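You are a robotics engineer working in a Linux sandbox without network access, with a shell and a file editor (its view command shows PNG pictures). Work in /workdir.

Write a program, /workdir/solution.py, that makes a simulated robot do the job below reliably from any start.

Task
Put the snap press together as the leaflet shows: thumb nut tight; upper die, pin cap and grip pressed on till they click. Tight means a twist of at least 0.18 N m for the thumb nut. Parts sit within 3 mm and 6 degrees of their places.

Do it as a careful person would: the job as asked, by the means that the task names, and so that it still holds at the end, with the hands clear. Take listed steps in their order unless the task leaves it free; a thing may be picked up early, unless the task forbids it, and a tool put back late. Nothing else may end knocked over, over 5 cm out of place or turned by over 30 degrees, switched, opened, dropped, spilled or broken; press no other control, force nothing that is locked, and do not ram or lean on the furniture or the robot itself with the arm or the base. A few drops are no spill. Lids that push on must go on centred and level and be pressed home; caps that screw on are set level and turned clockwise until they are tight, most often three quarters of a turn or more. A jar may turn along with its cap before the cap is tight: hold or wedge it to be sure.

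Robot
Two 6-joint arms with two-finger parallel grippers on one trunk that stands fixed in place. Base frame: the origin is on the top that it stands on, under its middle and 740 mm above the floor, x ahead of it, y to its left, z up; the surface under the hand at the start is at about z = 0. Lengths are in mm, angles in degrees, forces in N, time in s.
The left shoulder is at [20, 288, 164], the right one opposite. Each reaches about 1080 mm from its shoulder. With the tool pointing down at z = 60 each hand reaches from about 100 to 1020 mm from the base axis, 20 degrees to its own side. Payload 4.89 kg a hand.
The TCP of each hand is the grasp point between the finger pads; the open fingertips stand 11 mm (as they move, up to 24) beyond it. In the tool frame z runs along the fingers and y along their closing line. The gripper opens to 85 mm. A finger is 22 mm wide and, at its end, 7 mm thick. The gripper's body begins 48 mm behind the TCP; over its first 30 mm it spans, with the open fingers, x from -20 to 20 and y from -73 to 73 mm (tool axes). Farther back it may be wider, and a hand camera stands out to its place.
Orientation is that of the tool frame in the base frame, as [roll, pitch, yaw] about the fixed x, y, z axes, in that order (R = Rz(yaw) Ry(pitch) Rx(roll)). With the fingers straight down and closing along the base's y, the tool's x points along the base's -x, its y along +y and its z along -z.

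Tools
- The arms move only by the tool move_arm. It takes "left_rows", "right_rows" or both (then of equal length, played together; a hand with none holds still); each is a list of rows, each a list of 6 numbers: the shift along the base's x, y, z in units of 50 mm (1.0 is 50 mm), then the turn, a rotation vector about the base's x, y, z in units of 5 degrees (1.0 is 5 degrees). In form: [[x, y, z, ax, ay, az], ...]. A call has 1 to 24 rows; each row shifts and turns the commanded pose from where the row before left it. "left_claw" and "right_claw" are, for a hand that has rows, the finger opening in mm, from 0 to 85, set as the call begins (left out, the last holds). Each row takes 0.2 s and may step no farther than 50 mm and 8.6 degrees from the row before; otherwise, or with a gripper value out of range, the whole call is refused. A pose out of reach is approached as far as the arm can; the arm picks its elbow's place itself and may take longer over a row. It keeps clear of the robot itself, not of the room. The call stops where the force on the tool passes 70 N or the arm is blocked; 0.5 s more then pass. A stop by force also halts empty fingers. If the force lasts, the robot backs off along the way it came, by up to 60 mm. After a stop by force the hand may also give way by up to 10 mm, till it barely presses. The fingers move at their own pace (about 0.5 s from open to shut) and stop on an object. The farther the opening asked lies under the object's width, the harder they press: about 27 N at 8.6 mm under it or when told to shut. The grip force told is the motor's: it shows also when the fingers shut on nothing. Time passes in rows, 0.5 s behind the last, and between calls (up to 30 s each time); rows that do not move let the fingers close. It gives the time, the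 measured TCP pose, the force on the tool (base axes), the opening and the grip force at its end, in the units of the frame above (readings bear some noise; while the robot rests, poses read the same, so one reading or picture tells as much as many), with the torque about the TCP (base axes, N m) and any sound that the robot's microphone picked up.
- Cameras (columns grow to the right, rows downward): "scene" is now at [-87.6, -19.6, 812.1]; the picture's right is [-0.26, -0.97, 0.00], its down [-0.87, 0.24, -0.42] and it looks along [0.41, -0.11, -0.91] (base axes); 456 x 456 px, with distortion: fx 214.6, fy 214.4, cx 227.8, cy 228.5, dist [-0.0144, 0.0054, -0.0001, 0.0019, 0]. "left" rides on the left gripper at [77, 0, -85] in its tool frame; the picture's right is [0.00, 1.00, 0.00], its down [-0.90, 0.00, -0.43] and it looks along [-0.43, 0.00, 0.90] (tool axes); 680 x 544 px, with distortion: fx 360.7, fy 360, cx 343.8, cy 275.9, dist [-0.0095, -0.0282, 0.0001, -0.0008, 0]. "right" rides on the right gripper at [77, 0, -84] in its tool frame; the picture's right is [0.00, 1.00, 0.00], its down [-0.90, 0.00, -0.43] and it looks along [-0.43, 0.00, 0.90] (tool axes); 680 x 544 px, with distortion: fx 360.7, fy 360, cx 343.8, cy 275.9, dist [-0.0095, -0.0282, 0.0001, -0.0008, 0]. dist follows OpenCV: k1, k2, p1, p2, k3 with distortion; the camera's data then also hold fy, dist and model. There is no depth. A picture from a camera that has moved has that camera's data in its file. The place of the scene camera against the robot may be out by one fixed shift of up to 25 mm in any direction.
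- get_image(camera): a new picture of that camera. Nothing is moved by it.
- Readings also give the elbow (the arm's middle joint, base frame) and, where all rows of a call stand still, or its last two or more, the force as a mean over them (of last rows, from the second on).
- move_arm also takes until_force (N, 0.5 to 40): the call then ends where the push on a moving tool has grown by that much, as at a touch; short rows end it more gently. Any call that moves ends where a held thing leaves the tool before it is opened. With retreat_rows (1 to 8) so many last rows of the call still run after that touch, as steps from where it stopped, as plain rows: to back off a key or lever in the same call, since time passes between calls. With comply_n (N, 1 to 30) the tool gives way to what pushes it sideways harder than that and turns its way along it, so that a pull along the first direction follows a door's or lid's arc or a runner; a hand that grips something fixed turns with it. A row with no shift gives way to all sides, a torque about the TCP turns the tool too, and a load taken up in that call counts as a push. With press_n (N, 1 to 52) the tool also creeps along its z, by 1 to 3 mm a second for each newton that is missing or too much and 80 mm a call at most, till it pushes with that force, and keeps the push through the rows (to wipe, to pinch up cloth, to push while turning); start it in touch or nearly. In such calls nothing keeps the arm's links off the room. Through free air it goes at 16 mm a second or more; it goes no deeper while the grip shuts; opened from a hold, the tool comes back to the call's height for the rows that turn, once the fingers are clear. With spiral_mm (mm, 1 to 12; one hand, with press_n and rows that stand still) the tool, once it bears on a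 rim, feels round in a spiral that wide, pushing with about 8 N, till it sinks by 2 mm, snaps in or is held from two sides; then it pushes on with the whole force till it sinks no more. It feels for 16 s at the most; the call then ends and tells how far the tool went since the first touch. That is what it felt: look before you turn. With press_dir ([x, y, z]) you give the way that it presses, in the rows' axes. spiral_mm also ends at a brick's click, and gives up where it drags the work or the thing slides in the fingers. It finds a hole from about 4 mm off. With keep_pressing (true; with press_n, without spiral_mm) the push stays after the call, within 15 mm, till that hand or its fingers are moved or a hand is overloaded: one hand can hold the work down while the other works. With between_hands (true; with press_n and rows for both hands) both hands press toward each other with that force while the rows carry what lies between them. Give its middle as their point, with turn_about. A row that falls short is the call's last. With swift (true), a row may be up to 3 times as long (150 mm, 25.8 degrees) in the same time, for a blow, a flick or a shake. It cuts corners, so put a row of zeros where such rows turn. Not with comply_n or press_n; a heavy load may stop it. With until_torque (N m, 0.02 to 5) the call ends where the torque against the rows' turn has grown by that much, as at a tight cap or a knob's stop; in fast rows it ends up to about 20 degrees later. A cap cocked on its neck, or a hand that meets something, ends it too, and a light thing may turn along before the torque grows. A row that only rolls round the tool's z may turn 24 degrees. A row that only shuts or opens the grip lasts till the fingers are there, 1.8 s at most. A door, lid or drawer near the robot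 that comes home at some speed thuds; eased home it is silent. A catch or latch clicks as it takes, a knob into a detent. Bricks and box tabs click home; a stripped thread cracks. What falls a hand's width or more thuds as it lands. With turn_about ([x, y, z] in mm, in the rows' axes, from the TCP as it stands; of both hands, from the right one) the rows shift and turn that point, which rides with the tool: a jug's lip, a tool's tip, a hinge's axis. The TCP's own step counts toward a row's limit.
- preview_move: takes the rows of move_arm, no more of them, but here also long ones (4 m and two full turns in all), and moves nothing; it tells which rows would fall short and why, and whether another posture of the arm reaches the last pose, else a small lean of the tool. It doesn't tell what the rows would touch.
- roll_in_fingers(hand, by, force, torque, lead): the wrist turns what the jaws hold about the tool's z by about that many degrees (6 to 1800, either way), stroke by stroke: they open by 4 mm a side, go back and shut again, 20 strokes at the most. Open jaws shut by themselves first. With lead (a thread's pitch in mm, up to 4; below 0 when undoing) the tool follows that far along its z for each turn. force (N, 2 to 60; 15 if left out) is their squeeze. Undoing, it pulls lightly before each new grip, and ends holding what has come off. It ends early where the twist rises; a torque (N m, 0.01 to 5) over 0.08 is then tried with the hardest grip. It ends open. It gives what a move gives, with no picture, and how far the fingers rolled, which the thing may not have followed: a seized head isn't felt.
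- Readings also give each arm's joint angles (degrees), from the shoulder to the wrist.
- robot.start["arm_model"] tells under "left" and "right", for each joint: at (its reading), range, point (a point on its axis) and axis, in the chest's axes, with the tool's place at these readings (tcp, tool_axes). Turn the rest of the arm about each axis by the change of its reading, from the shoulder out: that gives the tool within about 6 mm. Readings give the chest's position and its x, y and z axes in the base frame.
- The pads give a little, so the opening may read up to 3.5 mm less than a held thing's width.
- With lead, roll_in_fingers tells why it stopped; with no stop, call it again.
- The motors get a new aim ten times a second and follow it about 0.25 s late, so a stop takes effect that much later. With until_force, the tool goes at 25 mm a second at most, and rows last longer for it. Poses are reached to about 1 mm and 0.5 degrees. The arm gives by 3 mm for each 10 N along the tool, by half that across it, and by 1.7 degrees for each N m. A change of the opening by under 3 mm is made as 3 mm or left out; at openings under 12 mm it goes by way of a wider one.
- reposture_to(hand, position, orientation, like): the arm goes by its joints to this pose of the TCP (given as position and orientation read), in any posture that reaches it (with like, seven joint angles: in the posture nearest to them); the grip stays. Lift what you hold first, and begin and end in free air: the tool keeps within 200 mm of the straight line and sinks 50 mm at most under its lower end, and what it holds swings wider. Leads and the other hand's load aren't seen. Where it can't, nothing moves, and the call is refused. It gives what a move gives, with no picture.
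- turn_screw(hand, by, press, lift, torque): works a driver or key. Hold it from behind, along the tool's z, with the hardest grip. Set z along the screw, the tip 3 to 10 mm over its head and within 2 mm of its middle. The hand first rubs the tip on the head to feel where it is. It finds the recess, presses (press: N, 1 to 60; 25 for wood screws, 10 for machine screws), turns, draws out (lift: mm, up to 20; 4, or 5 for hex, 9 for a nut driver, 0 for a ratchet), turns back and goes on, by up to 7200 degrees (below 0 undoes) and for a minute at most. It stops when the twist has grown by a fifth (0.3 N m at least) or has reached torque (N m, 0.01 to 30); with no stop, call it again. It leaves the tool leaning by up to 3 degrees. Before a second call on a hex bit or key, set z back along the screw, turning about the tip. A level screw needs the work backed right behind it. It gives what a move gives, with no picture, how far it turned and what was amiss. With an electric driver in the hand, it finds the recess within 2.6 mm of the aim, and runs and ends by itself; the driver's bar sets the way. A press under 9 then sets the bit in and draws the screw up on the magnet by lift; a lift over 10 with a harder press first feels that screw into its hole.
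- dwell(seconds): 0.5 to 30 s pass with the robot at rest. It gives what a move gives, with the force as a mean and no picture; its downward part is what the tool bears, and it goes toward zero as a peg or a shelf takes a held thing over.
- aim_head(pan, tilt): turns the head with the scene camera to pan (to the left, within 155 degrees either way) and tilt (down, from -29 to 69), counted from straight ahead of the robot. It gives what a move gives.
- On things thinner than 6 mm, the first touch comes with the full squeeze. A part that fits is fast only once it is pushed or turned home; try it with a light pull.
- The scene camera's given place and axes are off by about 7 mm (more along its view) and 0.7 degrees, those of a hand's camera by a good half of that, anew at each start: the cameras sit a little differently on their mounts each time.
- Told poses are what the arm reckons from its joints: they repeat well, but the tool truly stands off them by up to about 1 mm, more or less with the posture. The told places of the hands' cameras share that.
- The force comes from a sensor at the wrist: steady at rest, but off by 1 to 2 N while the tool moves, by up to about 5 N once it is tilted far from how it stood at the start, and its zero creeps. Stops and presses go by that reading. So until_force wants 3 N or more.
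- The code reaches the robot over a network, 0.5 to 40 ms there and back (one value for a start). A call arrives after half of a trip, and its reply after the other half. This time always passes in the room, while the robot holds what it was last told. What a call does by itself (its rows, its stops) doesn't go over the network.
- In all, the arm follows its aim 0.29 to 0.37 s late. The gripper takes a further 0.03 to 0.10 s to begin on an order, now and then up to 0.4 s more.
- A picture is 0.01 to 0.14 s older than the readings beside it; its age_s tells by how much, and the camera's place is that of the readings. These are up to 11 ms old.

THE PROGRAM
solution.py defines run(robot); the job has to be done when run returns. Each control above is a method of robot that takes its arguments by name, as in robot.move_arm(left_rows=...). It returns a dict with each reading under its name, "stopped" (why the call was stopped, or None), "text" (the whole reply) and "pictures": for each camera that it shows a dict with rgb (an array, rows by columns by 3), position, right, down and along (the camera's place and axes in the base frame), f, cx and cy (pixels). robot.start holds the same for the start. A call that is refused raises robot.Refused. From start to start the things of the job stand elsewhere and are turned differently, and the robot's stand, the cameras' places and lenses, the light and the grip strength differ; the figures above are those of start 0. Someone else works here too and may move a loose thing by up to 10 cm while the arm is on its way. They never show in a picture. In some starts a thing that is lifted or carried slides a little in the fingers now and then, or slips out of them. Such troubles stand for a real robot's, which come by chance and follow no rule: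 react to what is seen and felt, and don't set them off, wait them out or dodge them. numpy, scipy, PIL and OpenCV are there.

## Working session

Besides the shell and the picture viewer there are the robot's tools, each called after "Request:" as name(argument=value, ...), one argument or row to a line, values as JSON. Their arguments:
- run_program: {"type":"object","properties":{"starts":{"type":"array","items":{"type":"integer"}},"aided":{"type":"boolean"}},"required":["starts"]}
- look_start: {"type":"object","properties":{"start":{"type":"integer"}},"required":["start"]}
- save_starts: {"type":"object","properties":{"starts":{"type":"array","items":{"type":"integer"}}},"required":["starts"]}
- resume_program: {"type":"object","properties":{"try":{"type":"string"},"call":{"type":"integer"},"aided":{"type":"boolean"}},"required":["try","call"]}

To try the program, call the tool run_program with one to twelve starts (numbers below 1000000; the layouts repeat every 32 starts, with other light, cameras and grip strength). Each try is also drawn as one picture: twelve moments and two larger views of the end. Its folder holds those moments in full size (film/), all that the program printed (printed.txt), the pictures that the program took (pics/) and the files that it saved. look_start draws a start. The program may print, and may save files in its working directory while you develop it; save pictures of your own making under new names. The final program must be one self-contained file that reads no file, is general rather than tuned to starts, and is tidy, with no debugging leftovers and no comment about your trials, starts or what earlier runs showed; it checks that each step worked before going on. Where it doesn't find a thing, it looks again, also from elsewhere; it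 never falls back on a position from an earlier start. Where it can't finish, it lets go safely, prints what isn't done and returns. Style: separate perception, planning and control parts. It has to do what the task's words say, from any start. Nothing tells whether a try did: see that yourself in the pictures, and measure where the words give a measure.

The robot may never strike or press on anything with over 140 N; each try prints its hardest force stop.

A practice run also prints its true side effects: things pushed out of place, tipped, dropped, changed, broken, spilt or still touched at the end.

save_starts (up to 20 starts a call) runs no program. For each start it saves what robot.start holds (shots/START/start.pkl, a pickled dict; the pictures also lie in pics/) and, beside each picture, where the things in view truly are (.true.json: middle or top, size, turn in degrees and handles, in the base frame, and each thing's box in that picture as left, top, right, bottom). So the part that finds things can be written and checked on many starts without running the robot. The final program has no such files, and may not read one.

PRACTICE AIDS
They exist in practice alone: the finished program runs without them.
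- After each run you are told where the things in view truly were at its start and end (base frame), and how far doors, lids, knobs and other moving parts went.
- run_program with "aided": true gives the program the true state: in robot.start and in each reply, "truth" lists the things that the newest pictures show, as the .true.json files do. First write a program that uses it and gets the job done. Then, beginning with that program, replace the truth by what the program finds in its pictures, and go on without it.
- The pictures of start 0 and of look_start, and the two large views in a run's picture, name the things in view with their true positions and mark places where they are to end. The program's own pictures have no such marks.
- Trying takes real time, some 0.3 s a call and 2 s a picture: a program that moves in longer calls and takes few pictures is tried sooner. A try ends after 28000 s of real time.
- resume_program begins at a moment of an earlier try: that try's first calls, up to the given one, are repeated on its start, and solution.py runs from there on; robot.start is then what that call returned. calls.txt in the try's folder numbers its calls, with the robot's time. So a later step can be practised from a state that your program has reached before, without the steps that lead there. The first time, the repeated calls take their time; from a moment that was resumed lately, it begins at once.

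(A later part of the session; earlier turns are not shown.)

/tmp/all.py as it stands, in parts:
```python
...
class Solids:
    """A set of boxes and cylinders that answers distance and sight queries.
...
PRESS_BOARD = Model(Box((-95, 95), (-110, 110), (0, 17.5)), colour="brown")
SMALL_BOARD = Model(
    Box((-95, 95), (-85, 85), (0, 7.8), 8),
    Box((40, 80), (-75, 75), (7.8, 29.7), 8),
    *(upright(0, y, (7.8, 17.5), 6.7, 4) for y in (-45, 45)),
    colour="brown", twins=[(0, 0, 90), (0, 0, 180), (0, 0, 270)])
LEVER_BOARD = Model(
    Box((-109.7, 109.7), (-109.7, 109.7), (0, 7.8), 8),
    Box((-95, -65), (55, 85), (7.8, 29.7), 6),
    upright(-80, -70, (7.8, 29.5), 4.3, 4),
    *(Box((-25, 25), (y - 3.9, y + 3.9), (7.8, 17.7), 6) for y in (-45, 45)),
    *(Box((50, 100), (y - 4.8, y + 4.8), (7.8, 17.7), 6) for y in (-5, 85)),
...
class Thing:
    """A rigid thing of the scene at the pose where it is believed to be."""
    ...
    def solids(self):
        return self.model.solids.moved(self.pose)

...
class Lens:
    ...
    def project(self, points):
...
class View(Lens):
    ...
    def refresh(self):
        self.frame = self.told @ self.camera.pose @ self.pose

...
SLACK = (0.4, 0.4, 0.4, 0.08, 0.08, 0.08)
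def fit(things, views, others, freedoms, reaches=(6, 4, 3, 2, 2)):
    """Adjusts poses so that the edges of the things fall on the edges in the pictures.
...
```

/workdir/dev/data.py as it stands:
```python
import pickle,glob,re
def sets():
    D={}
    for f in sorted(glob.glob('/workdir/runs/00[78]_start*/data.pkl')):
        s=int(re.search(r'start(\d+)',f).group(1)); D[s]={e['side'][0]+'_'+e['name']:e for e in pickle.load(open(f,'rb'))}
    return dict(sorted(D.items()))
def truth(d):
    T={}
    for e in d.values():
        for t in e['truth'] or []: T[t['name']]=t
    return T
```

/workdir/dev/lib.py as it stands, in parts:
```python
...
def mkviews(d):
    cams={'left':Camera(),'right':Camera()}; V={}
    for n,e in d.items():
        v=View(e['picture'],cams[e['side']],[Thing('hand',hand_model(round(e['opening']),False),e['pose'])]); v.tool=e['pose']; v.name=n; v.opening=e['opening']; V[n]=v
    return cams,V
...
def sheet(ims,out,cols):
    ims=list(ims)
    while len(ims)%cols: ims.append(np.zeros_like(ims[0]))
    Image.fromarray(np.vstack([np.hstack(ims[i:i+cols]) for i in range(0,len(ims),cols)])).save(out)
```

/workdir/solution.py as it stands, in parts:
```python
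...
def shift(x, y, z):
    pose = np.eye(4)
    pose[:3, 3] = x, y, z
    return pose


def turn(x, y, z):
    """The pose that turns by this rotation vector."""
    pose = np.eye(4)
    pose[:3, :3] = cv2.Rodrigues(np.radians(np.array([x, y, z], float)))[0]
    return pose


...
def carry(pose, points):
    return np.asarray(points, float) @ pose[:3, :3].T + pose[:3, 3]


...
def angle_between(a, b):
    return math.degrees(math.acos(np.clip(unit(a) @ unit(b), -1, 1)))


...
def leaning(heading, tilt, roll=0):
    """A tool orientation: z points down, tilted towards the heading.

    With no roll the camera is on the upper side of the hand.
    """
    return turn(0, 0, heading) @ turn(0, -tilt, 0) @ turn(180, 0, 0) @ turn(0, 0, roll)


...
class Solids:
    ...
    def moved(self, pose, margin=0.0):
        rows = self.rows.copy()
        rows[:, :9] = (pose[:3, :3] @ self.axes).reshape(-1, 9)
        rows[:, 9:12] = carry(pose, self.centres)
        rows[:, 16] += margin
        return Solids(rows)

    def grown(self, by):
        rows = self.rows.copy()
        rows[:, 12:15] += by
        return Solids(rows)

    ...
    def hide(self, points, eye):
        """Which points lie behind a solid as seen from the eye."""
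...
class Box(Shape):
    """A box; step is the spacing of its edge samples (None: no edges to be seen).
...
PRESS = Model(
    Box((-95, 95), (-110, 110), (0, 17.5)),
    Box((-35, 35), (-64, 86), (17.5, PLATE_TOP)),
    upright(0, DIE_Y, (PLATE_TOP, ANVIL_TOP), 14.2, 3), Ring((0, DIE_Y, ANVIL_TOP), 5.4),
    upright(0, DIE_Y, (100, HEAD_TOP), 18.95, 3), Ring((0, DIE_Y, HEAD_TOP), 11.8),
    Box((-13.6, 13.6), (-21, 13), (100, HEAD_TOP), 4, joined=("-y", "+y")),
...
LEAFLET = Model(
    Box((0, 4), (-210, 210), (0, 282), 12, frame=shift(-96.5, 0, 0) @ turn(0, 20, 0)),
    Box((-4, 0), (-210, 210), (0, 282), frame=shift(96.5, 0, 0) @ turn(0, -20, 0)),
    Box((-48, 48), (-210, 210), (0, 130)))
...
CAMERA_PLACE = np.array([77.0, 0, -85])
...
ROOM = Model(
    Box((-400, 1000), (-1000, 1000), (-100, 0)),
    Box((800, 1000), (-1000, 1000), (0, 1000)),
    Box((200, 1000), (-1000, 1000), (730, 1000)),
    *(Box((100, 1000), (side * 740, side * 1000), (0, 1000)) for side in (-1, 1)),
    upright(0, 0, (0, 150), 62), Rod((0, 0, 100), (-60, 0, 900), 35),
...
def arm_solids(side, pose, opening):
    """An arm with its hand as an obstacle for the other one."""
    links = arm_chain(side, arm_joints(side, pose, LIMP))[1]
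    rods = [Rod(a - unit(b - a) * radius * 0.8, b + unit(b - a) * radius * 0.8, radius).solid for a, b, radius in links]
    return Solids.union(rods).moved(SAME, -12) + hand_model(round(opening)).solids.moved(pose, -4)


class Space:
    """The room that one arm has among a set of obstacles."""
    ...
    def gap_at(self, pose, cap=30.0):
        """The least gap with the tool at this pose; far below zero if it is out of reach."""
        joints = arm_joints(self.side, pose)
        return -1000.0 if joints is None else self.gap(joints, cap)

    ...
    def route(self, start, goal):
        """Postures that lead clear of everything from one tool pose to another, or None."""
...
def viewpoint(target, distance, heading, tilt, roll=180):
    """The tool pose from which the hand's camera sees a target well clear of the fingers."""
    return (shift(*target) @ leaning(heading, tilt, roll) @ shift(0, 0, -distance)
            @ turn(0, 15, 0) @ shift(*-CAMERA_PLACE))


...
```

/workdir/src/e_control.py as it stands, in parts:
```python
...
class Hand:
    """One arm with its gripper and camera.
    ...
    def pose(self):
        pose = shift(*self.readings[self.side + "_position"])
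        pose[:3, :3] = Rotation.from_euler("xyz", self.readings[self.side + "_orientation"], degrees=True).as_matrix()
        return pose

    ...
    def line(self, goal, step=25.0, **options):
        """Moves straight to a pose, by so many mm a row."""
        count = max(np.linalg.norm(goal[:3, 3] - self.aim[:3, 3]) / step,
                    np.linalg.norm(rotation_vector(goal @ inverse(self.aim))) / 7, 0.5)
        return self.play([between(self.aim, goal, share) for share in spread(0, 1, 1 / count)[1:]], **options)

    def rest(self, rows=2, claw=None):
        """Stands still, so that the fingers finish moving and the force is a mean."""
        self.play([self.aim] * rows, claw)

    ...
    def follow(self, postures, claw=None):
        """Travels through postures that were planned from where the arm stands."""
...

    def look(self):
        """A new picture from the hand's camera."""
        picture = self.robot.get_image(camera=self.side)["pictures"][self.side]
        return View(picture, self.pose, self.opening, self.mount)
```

View /tmp/a.png

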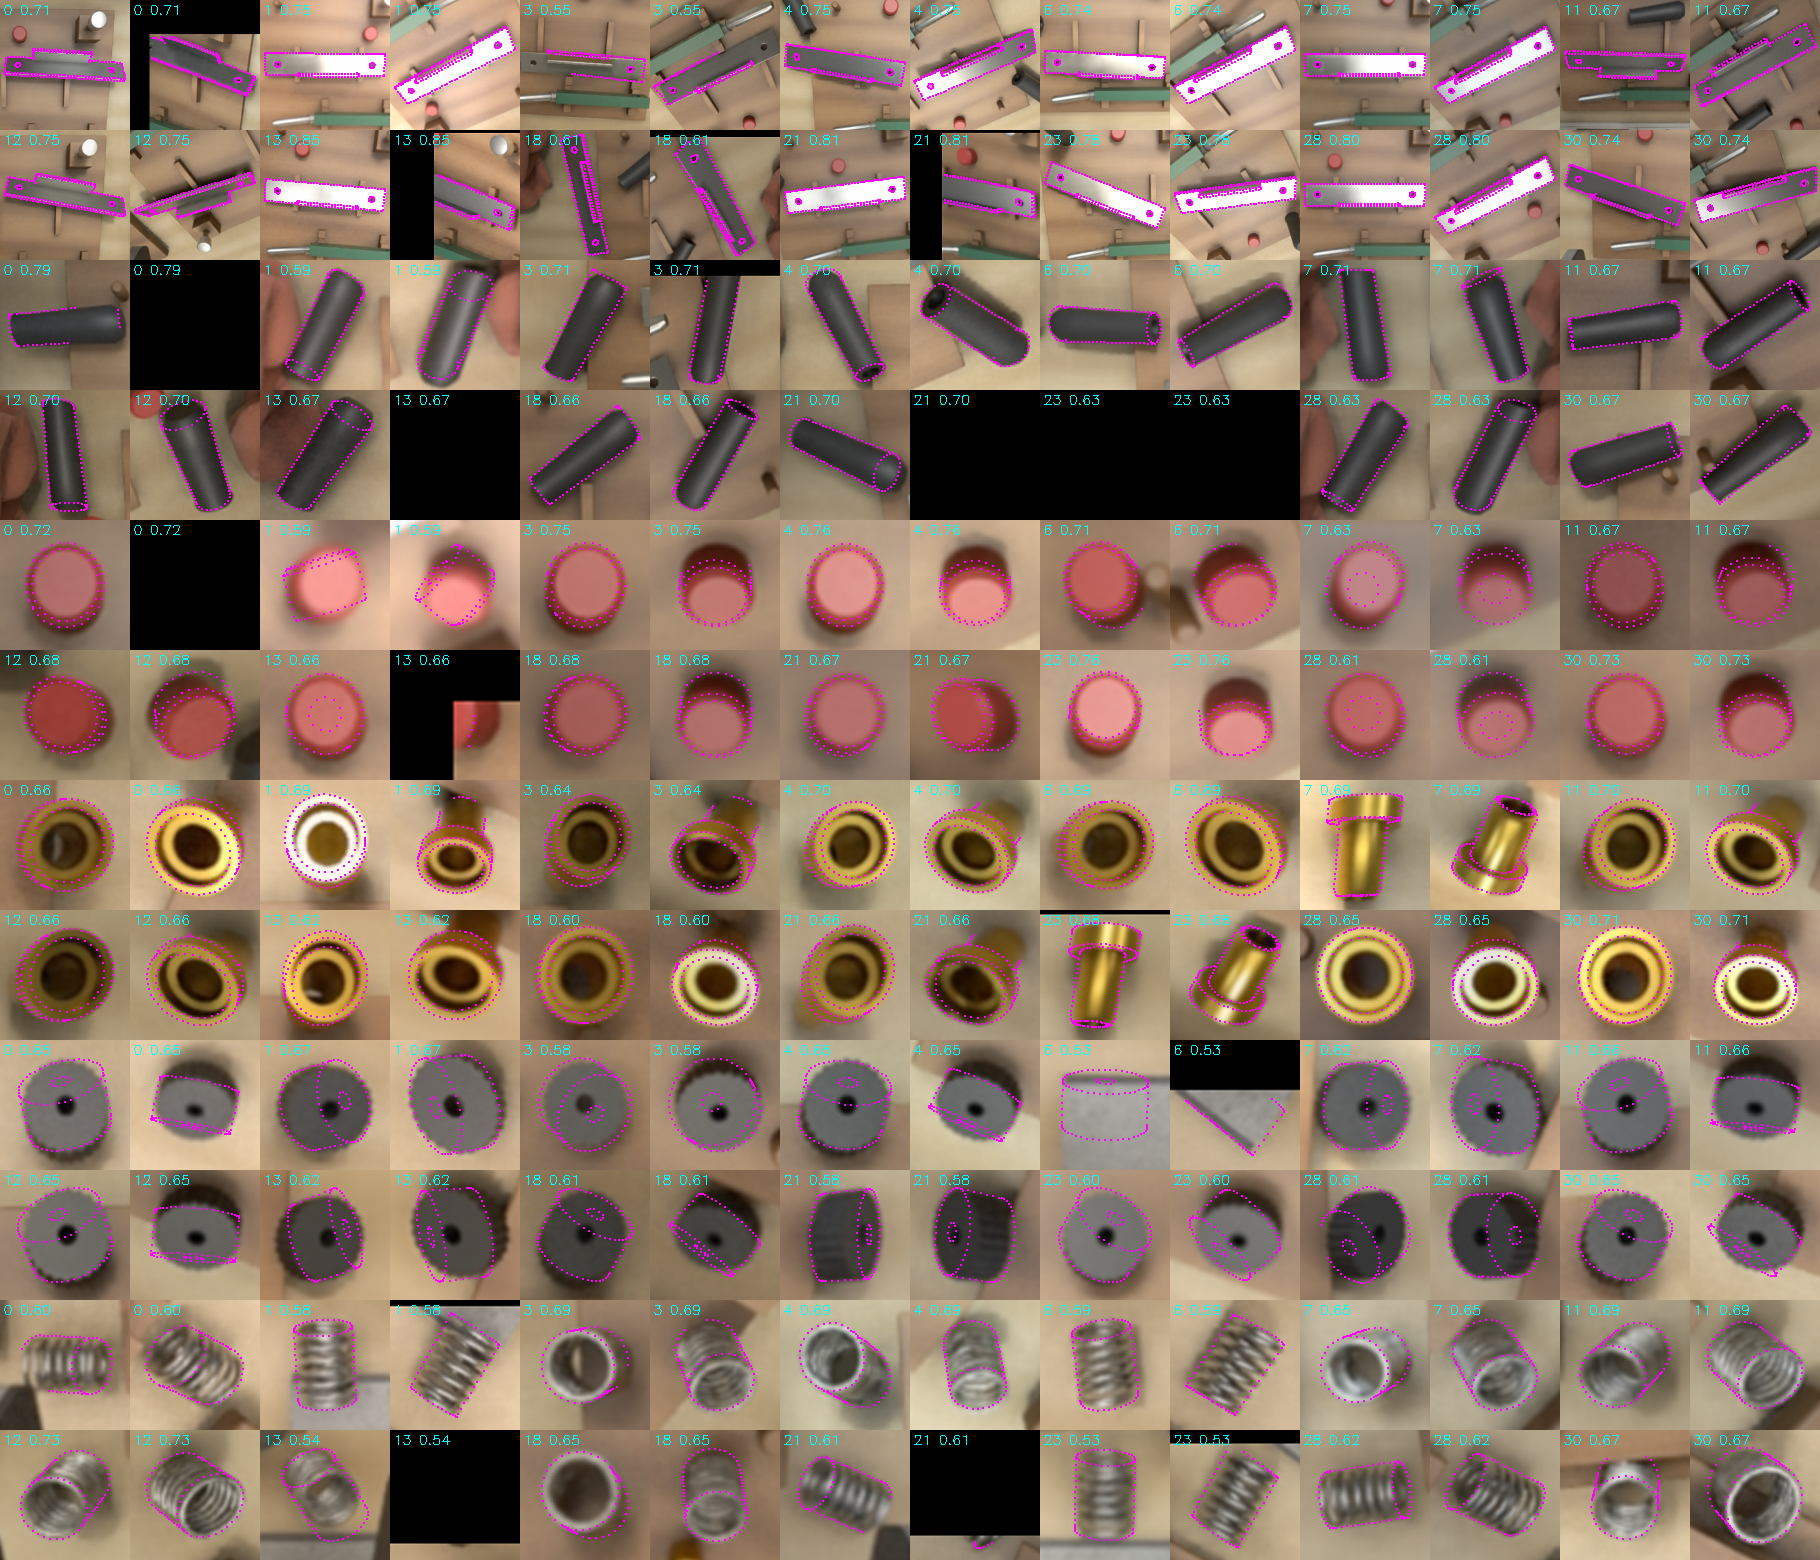

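```bash
cd /workdir && python3 - <<'E'
p='src/e_control.py'; s=open(p).read()
a=s.index('    def look(self):')
s=s[:a].rstrip()+'\n'
open(p,'w').write(s)
E
cat > dev/collect2.py <<'E'

import pickle
def run(robot):
    rd=dict(robot.start); H={s:Hand(robot,s,rd) for s in('left','right')}
    T={t['name']:t for t in robot.start['truth']}
    y0=T['press frame']['centre'][1]; lf=T['press leaflet']
    world=ROOM.solids+PRESS.solids.moved(shift(330,y0,0))+LEAFLET.solids.moved(shift(*lf['centre'][:2],0)@turn(0,0,lf['yaw']+90))+Box((150,480),(-700,700),(0,35)).solid+Box((370,410),(y0+270,y0+310),(0,100)).solid+Box((180,400),(y0-650,y0-450),(0,85)).solid+Box((180,400),(y0+440,y0+650),(0,70)).solid+Box((220,290),(y0-380,y0-180),(0,85)).solid+Box((390,440),(y0-380,y0-180),(0,70)).solid
    other={'left':'right','right':'left'}; data=[]
    def space(s):
        o=H[other[s]]; return Space(s,world+arm_solids(o.side,o.pose,85),85)
    def go(s,P):
        sp=space(s)
        if sp.gap_at(P)<10: return False
        r=sp.route(H[s].pose,P)
        if r is None: return False
        H[s].follow(r); return True
    def shot(s,name):
        H[s].rest(1)
        r=robot.get_image(camera=s); data.append(dict(name=name,side=s,picture=r['pictures'][s],pose=H[s].pose,opening=H[s].opening,truth=r.get('truth')))
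        T.update({t['name']:t for t in r['truth']})
    def view(s,name,*a):
        if go(s,viewpoint(*a)): shot(s,name)
        else: print('no',s,name)
    for s in H: H[s].line(shift(0,0,350-H[s].pose[2,3])@H[s].pose,40)
    view('right','over',(330,-270,0),440,0,0); view('left','over',(330,210,0),440,0,0)
    for s,g in (('left',-1),('right',1)):
        yb=y0+(245 if s=='left' else -290)
        if s=='right': go('left',shift(330,500,360)@leaning(180,0))
        else: go('right',shift(330,-500,360)@leaning(180,0))
        view(s,'b0',(330,yb,10),300,0,0)
        view(s,'c0',(330,y0,100),270,g*20,20)
        view(s,'c1',(330,y0,100),250,g*80,50)
        view(s,'c2',(330,y0,100),250,g*140,35)
        for n in (('thumb nut','guide bushing','return spring') if s=='left' else ('edge guide','pin cap','lever grip')):
            c=np.array(T[n]['centre']); dist=200 if n=='edge guide' else 170
            block=PRESS.solids.moved(shift(330,y0,0))
            ok=[]
            for h in range(-180,180,20):
                for roll in (180,):
                    for t in (40,30):
                        P=viewpoint(c,dist,h,t,roll)
                        if space(s).gap_at(P)>12 and not block.grown(15).hide(c[None],carry(P,CAMERA_PLACE))[0]: ok.append((h,t,roll,P)); break
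            ch=[]
            for k in range(3):
                if not ok: break
                b=max(ok,key=lambda o:min([angle_between(carry(o[3],CAMERA_PLACE)-c,carry(q[3],CAMERA_PLACE)-c) for q in ch],default=-abs(o[0]-g*120))); ok=[o for o in ok if o is not b]; ch.append(b)
            for k,b in enumerate(sorted(ch,key=lambda o:o[0]*g)): view(s,n.split()[-1]+str(k),c,dist,*b[:3])
    pickle.dump(data,open('data.pkl','wb'))
E
cat src/[a-e]_*.py dev/collect2.py > solution.py
```

```text
(no output)
```

Request:
run_program(
  starts=[35,38,39,45,55,60],
  aided=true,
)

```text
start 35: the program ran to its end; ended at 127 s after 85 calls; force stops 0; side effects: none; picture: runs/009_start35/film.png
truly, at the start (base frame, mm): lower die middle [390.0, 230.0, 31.0], turned 90.0 degrees; edge guide middle [369.0, -247.0, 24.0], turned 176.0 degrees; return spring middle [345.0, 197.0, 21.0], turned -155.0 degrees; ram middle [390.0, 320.0, 53.0], turned 90.0 degrees; press lever middle [407.0, -247.0, 40.0], turned -94.0 degrees; pivot pin middle [257.0, -181.0, 34.0], turned 86.0 degrees; thumb nut middle [333.0, 262.0, 16.0], turned 122.0 degrees; upper die middle [270.0, 230.0, 16.0], turned 90.0 degrees; pin cap middle [270.0, -243.0, 15.0], turned 42.0 degrees; lever grip middle [373.0, -367.0, 19.0], turned 46.0 degrees; press frame middle [330.0, 30.0, 98.0], turned -90.0 degrees; press leaflet middle [569.0, -216.0, 133.0], turned -89.0 degrees; small neck band middle [500.0, 347.0, 2.0], its own corners [[465.0, 268.0, 1.0], [531.0, 267.0, 1.0], [534.0, 268.0, 2.0], [468.0, 268.0, 3.0]], 56% lying open; lever board middle [332.0, -256.0, 15.0], turned -94.0 degrees; small parts board middle [330.0, 275.0, 15.0], turned -90.0 degrees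; grey cardigan middle [295.0, 559.0, 28.0], its own corners (two of the hem, then the upper outer ends) [[303.0, 633.0, 3.0], [365.0, 480.0, 3.0], [294.0, 504.0, 5.0], [238.0, 561.0, 2.0]], the middle of its top edge [353.0, 586.0, 2.0], 16% lying open
truly, at the end (base frame, mm): lower die middle [390.0, 230.0, 31.0], turned 90.0 degrees; edge guide middle [369.0, -247.0, 24.0], turned 176.0 degrees; guide bushing middle [219.0, 359.0, 19.0], turned -100.0 degrees; return spring middle [345.0, 197.0, 21.0], turned -155.0 degrees; ram middle [390.0, 320.0, 53.0], turned 90.0 degrees; press lever middle [407.0, -247.0, 40.0], turned -94.0 degrees; pivot pin middle [257.0, -181.0, 34.0], turned 86.0 degrees; thumb nut middle [333.0, 262.0, 16.0], turned 122.0 degrees; upper die middle [270.0, 230.0, 16.0], turned 90.0 degrees; pin cap middle [270.0, -243.0, 15.0], turned 42.0 degrees; lever grip middle [373.0, -367.0, 19.0], turned 46.0 degrees; lever board middle [332.0, -256.0, 15.0], turned -94.0 degrees; orange shorts middle [275.0, -495.0, 42.0], its own corners (two of the hem, then the upper outer ends) [[227.0, -467.0, 1.0], [261.0, -551.0, 1.0], [313.0, -519.0, 4.0], [312.0, -470.0, 1.0]], the middle of its top edge [349.0, -475.0, 2.0], 19% lying open; press leaflet middle [569.0, -216.0, 133.0], turned -89.0 degrees; grey cardigan middle [295.0, 559.0, 28.0], its own corners (two of the hem, then the upper outer ends) [[303.0, 633.0, 3.0], [365.0, 480.0, 3.0], [294.0, 504.0, 5.0], [238.0, 561.0, 2.0]], the middle of its top edge [353.0, 586.0, 2.0], 16% lying open; small parts board middle [330.0, 275.0, 15.0], turned -90.0 degrees

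start 38: the program ran to its end; ended at 133 s after 85 calls; force stops 0; side effects: none; picture: runs/009_start38/film.png
truly, at the start (base frame, mm): lower die middle [390.0, 180.0, 31.0], turned 90.0 degrees; edge guide middle [376.0, -300.0, 29.0], turned -4.0 degrees; guide bushing middle [339.0, 337.0, 19.0], turned -150.0 degrees; return spring middle [454.0, 157.0, 10.0], turned -85.0 degrees; ram middle [390.0, 270.0, 53.0], turned 90.0 degrees; press lever middle [415.0, -280.0, 40.0], turned -90.0 degrees; pivot pin middle [260.0, -225.0, 34.0], turned 90.0 degrees; thumb nut middle [228.0, 270.0, 12.0], turned 64.0 degrees; upper die middle [270.0, 180.0, 16.0], turned 90.0 degrees; pin cap middle [259.0, -382.0, 15.0], turned 89.0 degrees; lever grip middle [319.0, -421.0, 17.0], turned -20.0 degrees; small neck band middle [500.0, 297.0, 2.0], its own corners [[465.0, 218.0, 1.0], [531.0, 217.0, 1.0], [534.0, 218.0, 2.0], [468.0, 218.0, 3.0]], 56% lying open; small parts board middle [330.0, 225.0, 15.0], turned -90.0 degrees; press leaflet middle [594.0, -275.0, 133.0], turned -94.0 degrees; press frame middle [330.0, -20.0, 98.0], turned -90.0 degrees; grey cardigan middle [295.0, 509.0, 28.0], its own corners (two of the hem, then the upper outer ends) [[303.0, 583.0, 3.0], [365.0, 430.0, 3.0], [294.0, 454.0, 5.0], [238.0, 511.0, 2.0]], the middle of its top edge [353.0, 536.0, 2.0], 16% lying open
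truly, at the end (base frame, mm): lower die middle [390.0, 180.0, 31.0], turned 90.0 degrees; edge guide middle [376.0, -300.0, 29.0], turned -4.0 degrees; guide bushing middle [339.0, 337.0, 19.0], turned -150.0 degrees; return spring middle [454.0, 157.0, 10.0], turned -85.0 degrees; ram middle [390.0, 270.0, 53.0], turned 90.0 degrees; press lever middle [415.0, -280.0, 40.0], turned -90.0 degrees; pivot pin middle [260.0, -225.0, 34.0], turned 90.0 degrees; thumb nut middle [228.0, 270.0, 12.0], turned 64.0 degrees; upper die middle [270.0, 180.0, 16.0], turned 90.0 degrees; pin cap middle [259.0, -382.0, 15.0], turned 89.0 degrees; lever grip middle [319.0, -421.0, 17.0], turned -20.0 degrees; orange shorts middle [275.0, -545.0, 42.0], its own corners (two of the hem, then the upper outer ends) [[227.0, -517.0, 1.0], [261.0, -601.0, 1.0], [313.0, -569.0, 4.0], [312.0, -520.0, 1.0]], the middle of its top edge [349.0, -525.0, 2.0], 19% lying open; lever board middle [340.0, -295.0, 15.0], turned -90.0 degrees; press leaflet middle [594.0, -275.0, 133.0], turned -94.0 degrees; grey cardigan middle [295.0, 509.0, 28.0], its own corners (two of the hem, then the upper outer ends) [[303.0, 583.0, 3.0], [365.0, 430.0, 3.0], [294.0, 454.0, 5.0], [238.0, 511.0, 2.0]], the middle of its top edge [353.0, 536.0, 2.0], 16% lying open; press frame middle [330.0, -20.0, 98.0], turned -90.0 degrees

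start 39: the program ran to its end; ended at 111 s after 81 calls; force stops 0; side effects: none; picture: runs/009_start39/film.png
truly, at the start (base frame, mm): lower die middle [390.0, 230.0, 31.0], turned 90.0 degrees; edge guide middle [340.0, -250.0, 29.0], turned 0.0 degrees; return spring middle [372.0, 172.0, 13.0], turned -99.0 degrees; ram middle [390.0, 320.0, 53.0], turned 90.0 degrees; press lever middle [415.0, -230.0, 40.0], turned -90.0 degrees; pivot pin middle [260.0, -175.0, 34.0], turned 90.0 degrees; thumb nut middle [352.0, 375.0, 8.0], turned 26.0 degrees; upper die middle [270.0, 230.0, 16.0], turned 90.0 degrees; pin cap middle [251.0, -221.0, 15.0], turned -132.0 degrees; lever grip middle [314.0, -401.0, 12.0], turned -85.0 degrees; press leaflet middle [607.0, -220.0, 133.0], turned -89.0 degrees; small neck band middle [500.0, 347.0, 2.0], its own corners [[465.0, 268.0, 1.0], [531.0, 267.0, 1.0], [534.0, 268.0, 2.0], [468.0, 268.0, 3.0]], 56% lying open; press frame middle [330.0, 30.0, 98.0], turned -90.0 degrees; stand foot middle [460.0, -20.0, 781.0], turned -90.0 degrees; grey cardigan middle [295.0, 559.0, 28.0], its own corners (two of the hem, then the upper outer ends) [[303.0, 633.0, 3.0], [365.0, 480.0, 3.0], [294.0, 504.0, 5.0], [238.0, 561.0, 2.0]], the middle of its top edge [353.0, 586.0, 2.0], 16% lying open; lever board middle [340.0, -245.0, 15.0], turned -90.0 degrees
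truly, at the end (base frame, mm): lower die middle [390.0, 230.0, 31.0], turned 90.0 degrees; edge guide middle [340.0, -250.0, 29.0], turned 0.0 degrees; return spring middle [372.0, 172.0, 13.0], turned -99.0 degrees; ram middle [390.0, 320.0, 53.0], turned 90.0 degrees; press lever middle [415.0, -230.0, 40.0], turned -90.0 degrees; pivot pin middle [260.0, -175.0, 34.0], turned 90.0 degrees; thumb nut middle [352.0, 375.0, 8.0], turned 26.0 degrees; upper die middle [270.0, 230.0, 16.0], turned 90.0 degrees; pin cap middle [251.0, -221.0, 15.0], turned -132.0 degrees; lever grip middle [314.0, -401.0, 12.0], turned -85.0 degrees; orange shorts middle [275.0, -495.0, 42.0], its own corners (two of the hem, then the upper outer ends) [[227.0, -467.0, 1.0], [261.0, -551.0, 1.0], [313.0, -519.0, 4.0], [312.0, -470.0, 1.0]], the middle of its top edge [349.0, -475.0, 2.0], 19% lying open; lever board middle [340.0, -245.0, 15.0], turned -90.0 degrees; press leaflet middle [607.0, -220.0, 133.0], turned -89.0 degrees; grey cardigan middle [295.0, 559.0, 28.0], its own corners (two of the hem, then the upper outer ends) [[303.0, 633.0, 3.0], [365.0, 480.0, 3.0], [294.0, 504.0, 5.0], [238.0, 561.0, 2.0]], the middle of its top edge [353.0, 586.0, 2.0], 16% lying open; small parts board middle [330.0, 275.0, 15.0], turned -90.0 degrees; small neck band middle [500.0, 347.0, 2.0], its own corners [[465.0, 268.0, 1.0], [531.0, 267.0, 1.0], [534.0, 268.0, 2.0], [468.0, 268.0, 3.0]], 56% lying open

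start 45: the program ran to its end; ended at 117 s after 76 calls; force stops 0; side effects: none; picture: runs/009_start45/film.png
truly, at the start (base frame, mm): lower die middle [390.0, 80.0, 31.0], turned 90.0 degrees; edge guide middle [344.0, -408.0, 29.0], turned -5.0 degrees; guide bushing middle [241.0, 173.0, 27.0], turned -135.0 degrees; return spring middle [443.0, 214.0, 13.0], turned -123.0 degrees; ram middle [390.0, 170.0, 53.0], turned 90.0 degrees; press lever middle [421.0, -395.0, 40.0], turned -95.0 degrees; pivot pin middle [271.0, -327.0, 34.0], turned 85.0 degrees; thumb nut middle [311.0, 220.0, 9.0], turned -137.0 degrees; upper die middle [270.0, 80.0, 16.0], turned 90.0 degrees; pin cap middle [282.0, -439.0, 15.0], turned -81.0 degrees; lever grip middle [336.0, -569.0, 12.0], turned 53.0 degrees; press leaflet middle [601.0, -352.0, 133.0], turned -93.0 degrees; small neck band middle [500.0, 197.0, 2.0], its own corners [[465.0, 118.0, 1.0], [531.0, 117.0, 1.0], [534.0, 118.0, 2.0], [468.0, 118.0, 3.0]], 56% lying open; small parts board middle [330.0, 125.0, 15.0], turned -90.0 degrees; press frame middle [330.0, -120.0, 98.0], turned -90.0 degrees; lever board middle [345.0, -403.0, 15.0], turned -95.0 degrees
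truly, at the end (base frame, mm): lower die middle [390.0, 80.0, 31.0], turned 90.0 degrees; edge guide middle [344.0, -408.0, 29.0], turned -5.0 degrees; guide bushing middle [241.0, 173.0, 27.0], turned -135.0 degrees; return spring middle [443.0, 214.0, 13.0], turned -123.0 degrees; ram middle [390.0, 170.0, 53.0], turned 90.0 degrees; press lever middle [421.0, -395.0, 40.0], turned -95.0 degrees; pivot pin middle [271.0, -327.0, 34.0], turned 85.0 degrees; thumb nut middle [311.0, 220.0, 9.0], turned -137.0 degrees; upper die middle [270.0, 80.0, 16.0], turned 90.0 degrees; pin cap middle [282.0, -439.0, 15.0], turned -81.0 degrees; lever grip middle [336.0, -569.0, 12.0], turned 53.0 degrees; lever board middle [345.0, -403.0, 15.0], turned -95.0 degrees; orange shorts middle [275.0, -645.0, 42.0], its own corners (two of the hem, then the upper outer ends) [[227.0, -617.0, 1.0], [261.0, -701.0, 1.0], [313.0, -669.0, 4.0], [312.0, -620.0, 1.0]], the middle of its top edge [349.0, -625.0, 2.0], 19% lying open; press leaflet middle [601.0, -352.0, 133.0], turned -93.0 degrees; folded shorts middle [435.0, 753.0, 263.0], turned -89.0 degrees; folded shorts middle [432.0, 756.0, 247.0], turned -91.0 degrees

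start 55: the program ran to its end; ended at 128 s after 89 calls; force stops 0; side effects: none; picture: runs/009_start55/film.png
truly, at the start (base frame, mm): lower die middle [391.0, 239.0, 31.0], turned 93.0 degrees; edge guide middle [343.0, -263.0, 29.0], turned -22.0 degrees; guide bushing middle [200.0, 354.0, 13.0], turned 92.0 degrees; return spring middle [444.0, 316.0, 10.0], turned 91.0 degrees; ram middle [385.0, 328.0, 53.0], turned 93.0 degrees; press lever middle [415.0, -225.0, 40.0], turned -87.0 degrees; pivot pin middle [257.0, -178.0, 34.0], turned 93.0 degrees; thumb nut middle [262.0, 295.0, 16.0], turned -63.0 degrees; upper die middle [271.0, 231.0, 16.0], turned 93.0 degrees; pin cap middle [260.0, -248.0, 15.0], turned 93.0 degrees; lever grip middle [264.0, -317.0, 44.0], turned 93.0 degrees; press leaflet middle [602.0, -153.0, 133.0], turned -87.0 degrees; small neck band middle [500.0, 348.0, 2.0], its own corners [[465.0, 268.0, 1.0], [531.0, 268.0, 1.0], [534.0, 269.0, 2.0], [468.0, 268.0, 3.0]], 56% lying open; press frame middle [330.0, 30.0, 98.0], turned -90.0 degrees; small parts board middle [328.0, 280.0, 15.0], turned -87.0 degrees; lever board middle [340.0, -244.0, 15.0], turned -87.0 degrees
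truly, at the end (base frame, mm): lower die middle [391.0, 239.0, 31.0], turned 93.0 degrees; edge guide middle [343.0, -263.0, 29.0], turned -22.0 degrees; guide bushing middle [200.0, 354.0, 13.0], turned 92.0 degrees; return spring middle [444.0, 316.0, 10.0], turned 91.0 degrees; ram middle [385.0, 328.0, 53.0], turned 93.0 degrees; press lever middle [415.0, -225.0, 40.0], turned -87.0 degrees; pivot pin middle [257.0, -178.0, 34.0], turned 93.0 degrees; thumb nut middle [262.0, 295.0, 16.0], turned -63.0 degrees; upper die middle [271.0, 231.0, 16.0], turned 93.0 degrees; pin cap middle [260.0, -248.0, 15.0], turned 93.0 degrees; lever grip middle [264.0, -317.0, 44.0], turned 93.0 degrees; lever board middle [340.0, -244.0, 15.0], turned -87.0 degrees; orange shorts middle [275.0, -495.0, 42.0], its own corners (two of the hem, then the upper outer ends) [[227.0, -467.0, 1.0], [262.0, -551.0, 1.0], [313.0, -519.0, 4.0], [312.0, -469.0, 1.0]], the middle of its top edge [349.0, -475.0, 2.0], 19% lying open; grey cardigan middle [295.0, 559.0, 28.0], its own corners (two of the hem, then the upper outer ends) [[303.0, 633.0, 3.0], [365.0, 480.0, 3.0], [294.0, 504.0, 5.0], [238.0, 561.0, 2.0]], the middle of its top edge [352.0, 586.0, 2.0], 16% lying open; press leaflet middle [602.0, -153.0, 133.0], turned -87.0 degrees; press frame middle [330.0, 30.0, 98.0], turned -90.0 degrees

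start 60: the program crashed; ended at 0 s after 0 calls; force stops 0; side effects: none; picture: runs/009_start60/film.png
truly, at the start (base frame, mm): lower die middle [390.0, 191.0, 31.0], turned 95.0 degrees; edge guide middle [340.0, -300.0, 29.0], turned 0.0 degrees; guide bushing middle [341.0, 212.0, 27.0], turned 121.0 degrees; return spring middle [428.0, 133.0, 10.0], turned 7.0 degrees; ram middle [382.0, 280.0, 53.0], turned 95.0 degrees; press lever middle [415.0, -280.0, 40.0], turned -90.0 degrees; pivot pin middle [260.0, -225.0, 34.0], turned 90.0 degrees; thumb nut middle [255.0, 319.0, 10.0], turned 12.0 degrees; upper die middle [271.0, 180.0, 16.0], turned 95.0 degrees; pin cap middle [295.0, -341.0, 15.0], turned -19.0 degrees; lever grip middle [252.0, -445.0, 12.0], turned -128.0 degrees; press leaflet middle [614.0, -180.0, 133.0], turned -91.0 degrees; small neck band middle [500.0, 297.0, 2.0], its own corners [[465.0, 218.0, 1.0], [531.0, 217.0, 1.0], [534.0, 218.0, 2.0], [468.0, 218.0, 3.0]], 56% lying open; small parts board middle [327.0, 230.0, 15.0], turned -85.0 degrees; grey cardigan middle [295.0, 509.0, 28.0], its own corners (two of the hem, then the upper outer ends) [[303.0, 583.0, 3.0], [365.0, 430.0, 3.0], [294.0, 454.0, 5.0], [238.0, 511.0, 2.0]], the middle of its top edge [353.0, 536.0, 2.0], 16% lying open; lever board middle [340.0, -295.0, 15.0], turned -90.0 degrees
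truly, at the end (base frame, mm): lower die middle [390.0, 191.0, 31.0], turned 95.0 degrees; edge guide middle [340.0, -300.0, 29.0], turned 0.0 degrees; guide bushing middle [341.0, 212.0, 27.0], turned 121.0 degrees; return spring middle [428.0, 133.0, 10.0], turned 7.0 degrees; ram middle [382.0, 280.0, 53.0], turned 95.0 degrees; press lever middle [415.0, -280.0, 40.0], turned -90.0 degrees; pivot pin middle [260.0, -225.0, 34.0], turned 90.0 degrees; thumb nut middle [255.0, 319.0, 10.0], turned 12.0 degrees; upper die middle [271.0, 180.0, 16.0], turned 95.0 degrees; pin cap middle [295.0, -341.0, 15.0], turned -19.0 degrees; lever grip middle [252.0, -445.0, 12.0], turned -128.0 degrees; press leaflet middle [614.0, -180.0, 133.0], turned -91.0 degrees; small neck band middle [500.0, 297.0, 2.0], its own corners [[465.0, 218.0, 1.0], [531.0, 217.0, 1.0], [534.0, 218.0, 2.0], [468.0, 218.0, 3.0]], 56% lying open; small parts board middle [327.0, 230.0, 15.0], turned -85.0 degrees; grey cardigan middle [295.0, 509.0, 28.0], its own corners (two of the hem, then the upper outer ends) [[303.0, 583.0, 3.0], [365.0, 430.0, 3.0], [294.0, 454.0, 5.0], [238.0, 511.0, 2.0]], the middle of its top edge [353.0, 536.0, 2.0], 16% lying open; lever board middle [340.0, -295.0, 15.0], turned -90.0 degrees
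Traceback (most recent call last):
  File "solution.py", line 1079, in run
    y0=T['press frame']['centre'][1]; lf=T['press leaflet']
       ~^^^^^^^^^^^^^^^
KeyError: 'press frame'
```

```bash
cd /workdir && sed -i "s/00\[78\]_start/'+k+'_start/; s/def sets():/def sets(k='00[78]'):/" dev/data.py && cat > /tmp/t5.py <<'E'
exec(open('/workdir/dev/lib.py').read())
D=sets('009'); out={}; ims=[]
for s,d in D.items():
    T=truth(d); cams,V=mkviews(d)
    press=Thing('press',PRESS,shift(330,T['press frame']['centre'][1],0))
    vs=[v for n,v in V.items() if n[2:] in('c0','c1','c2')]
    fr=[(press,(5,5,0,0,0,3))]+[(c,(3,3,7,.4,.4,.4)) for c in cams.values()]
    fit([press],vs,PRESS_BOARD.solids.moved(press.pose),fr,(16,12,8,6,4,3)); fit([press],vs,PRESS_BOARD.solids.moved(press.pose),fr+[(v,SLACK) for v in vs],(3,2,2,2))
    for v in V.values(): v.refresh()
    P={'press':press.pose}
    for name,mod,h in (('lever board',LEVER_BOARD,'r'),('small parts board',SMALL_BOARD,'l')):
        b=Thing(name,mod,shift(*T[name]['centre'][:2],0)@turn(0,0,T[name]['yaw']+90)); fit([b],[V[h+'_over'],V[h+'_b0']],Solids(),[(b,(3,3,0,0,0,2))]); P[name]=b.pose
    out[s]=dict(cams={k:c.pose for k,c in cams.items()},poses=P); print(s,[n for n in V if n[2:] not in('c0','c1','c2','over','b0')])
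    if s in (35,38,55):
      for key,name in (('nut','thumb nut'),('cap','pin cap'),('grip','lever grip')):
        for n,v in V.items():
            if key in n and (s!=55 or key!='cap') and not(key!='nut' and n[-1]=='2'):
                c=v.project(np.array(T[name]['centre'])); w=45 if key!='grip' else 85
                ims.append(cv2.resize((255*cv2.getRectSubPix(d[n]['picture']['rgb'],(2*w,2*w),tuple(c)).astype(float).__truediv__(255)**.6).astype(np.uint8),(260,260),interpolation=cv2.INTER_CUBIC))
pickle.dump(out,open('dev/calib2.pkl','wb')); sheet(ims,'/tmp/a.png',7)
E
python3 /tmp/t5.py
```

```text
35 ['l_nut0', 'l_nut1', 'l_nut2', 'l_bushing0', 'l_bushing1', 'l_bushing2', 'l_spring0', 'l_spring1', 'l_spring2', 'r_guide0', 'r_guide1', 'r_guide2', 'r_grip0', 'r_grip1', 'r_grip2']
38 ['l_nut0', 'l_nut1', 'l_nut2', 'l_bushing0', 'l_bushing1', 'l_bushing2', 'l_spring0', 'l_spring1', 'l_spring2', 'r_guide0', 'r_guide1', 'r_guide2', 'r_grip0', 'r_grip1', 'r_grip2']
39 ['l_nut0', 'l_nut1', 'l_nut2', 'l_bushing0', 'l_bushing1', 'l_bushing2', 'l_spring0', 'l_spring1', 'l_spring2', 'r_guide0', 'r_guide1', 'r_guide2', 'r_grip0', 'r_grip1']
45 ['l_nut0', 'l_nut1', 'l_nut2', 'l_bushing0', 'l_bushing1', 'l_bushing2', 'l_spring0', 'l_spring1', 'l_spring2', 'r_guide0', 'r_guide1', 'r_guide2']
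55 ['l_nut0', 'l_nut1', 'l_nut2', 'l_bushing0', 'l_bushing1', 'l_bushing2', 'l_spring0', 'l_spring1', 'l_spring2', 'r_guide0', 'r_guide1', 'r_guide2', 'r_grip0', 'r_grip1', 'r_grip2']
```

View /tmp/a.png

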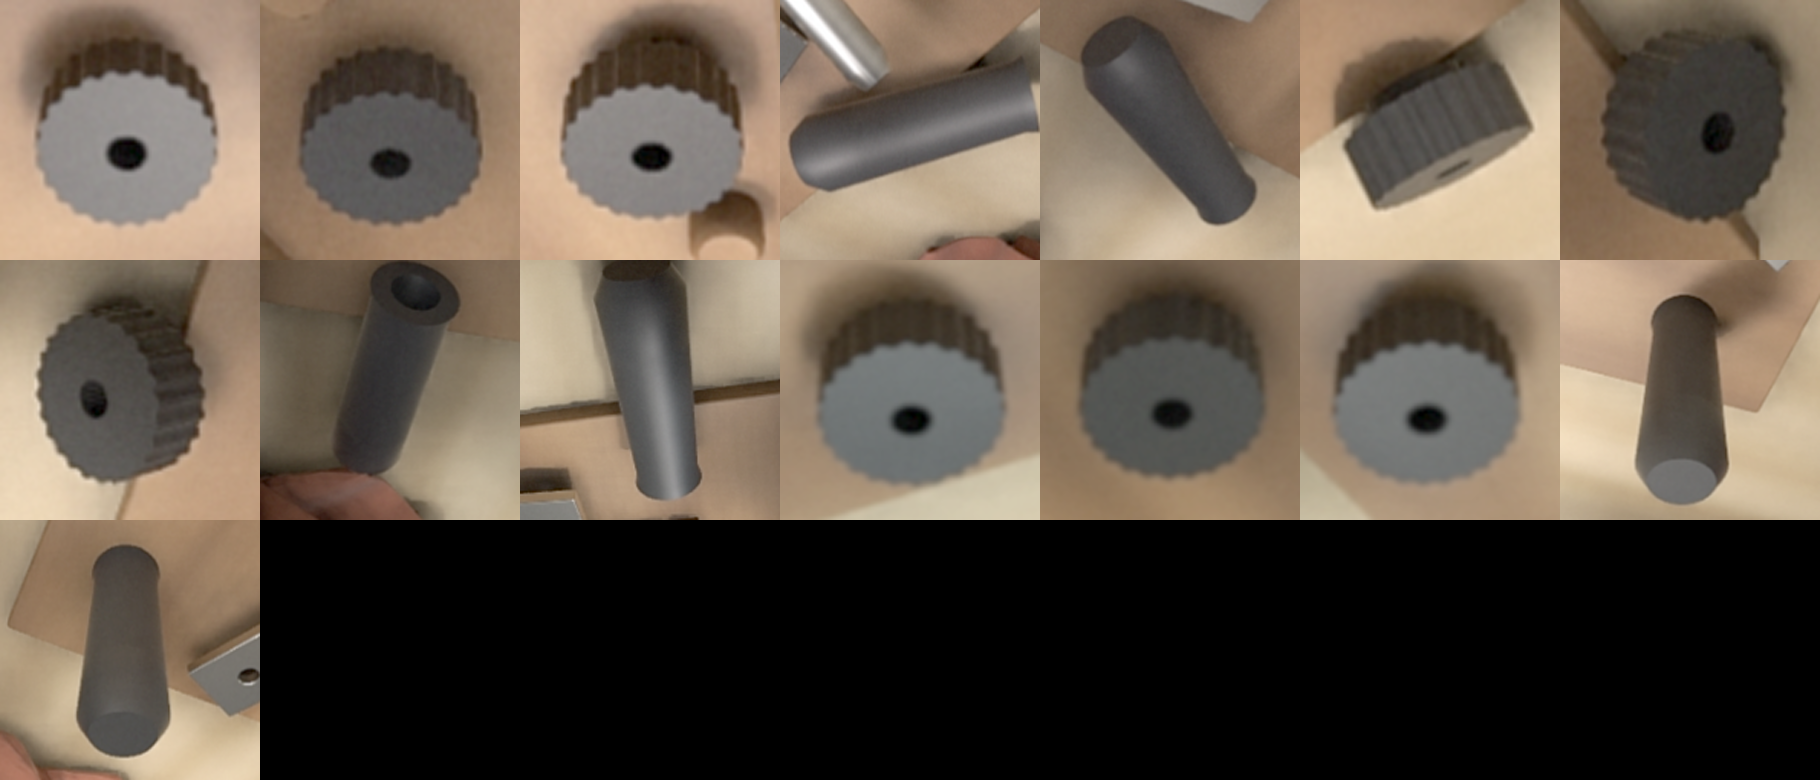

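View /workdir/runs/009_start45/film.png

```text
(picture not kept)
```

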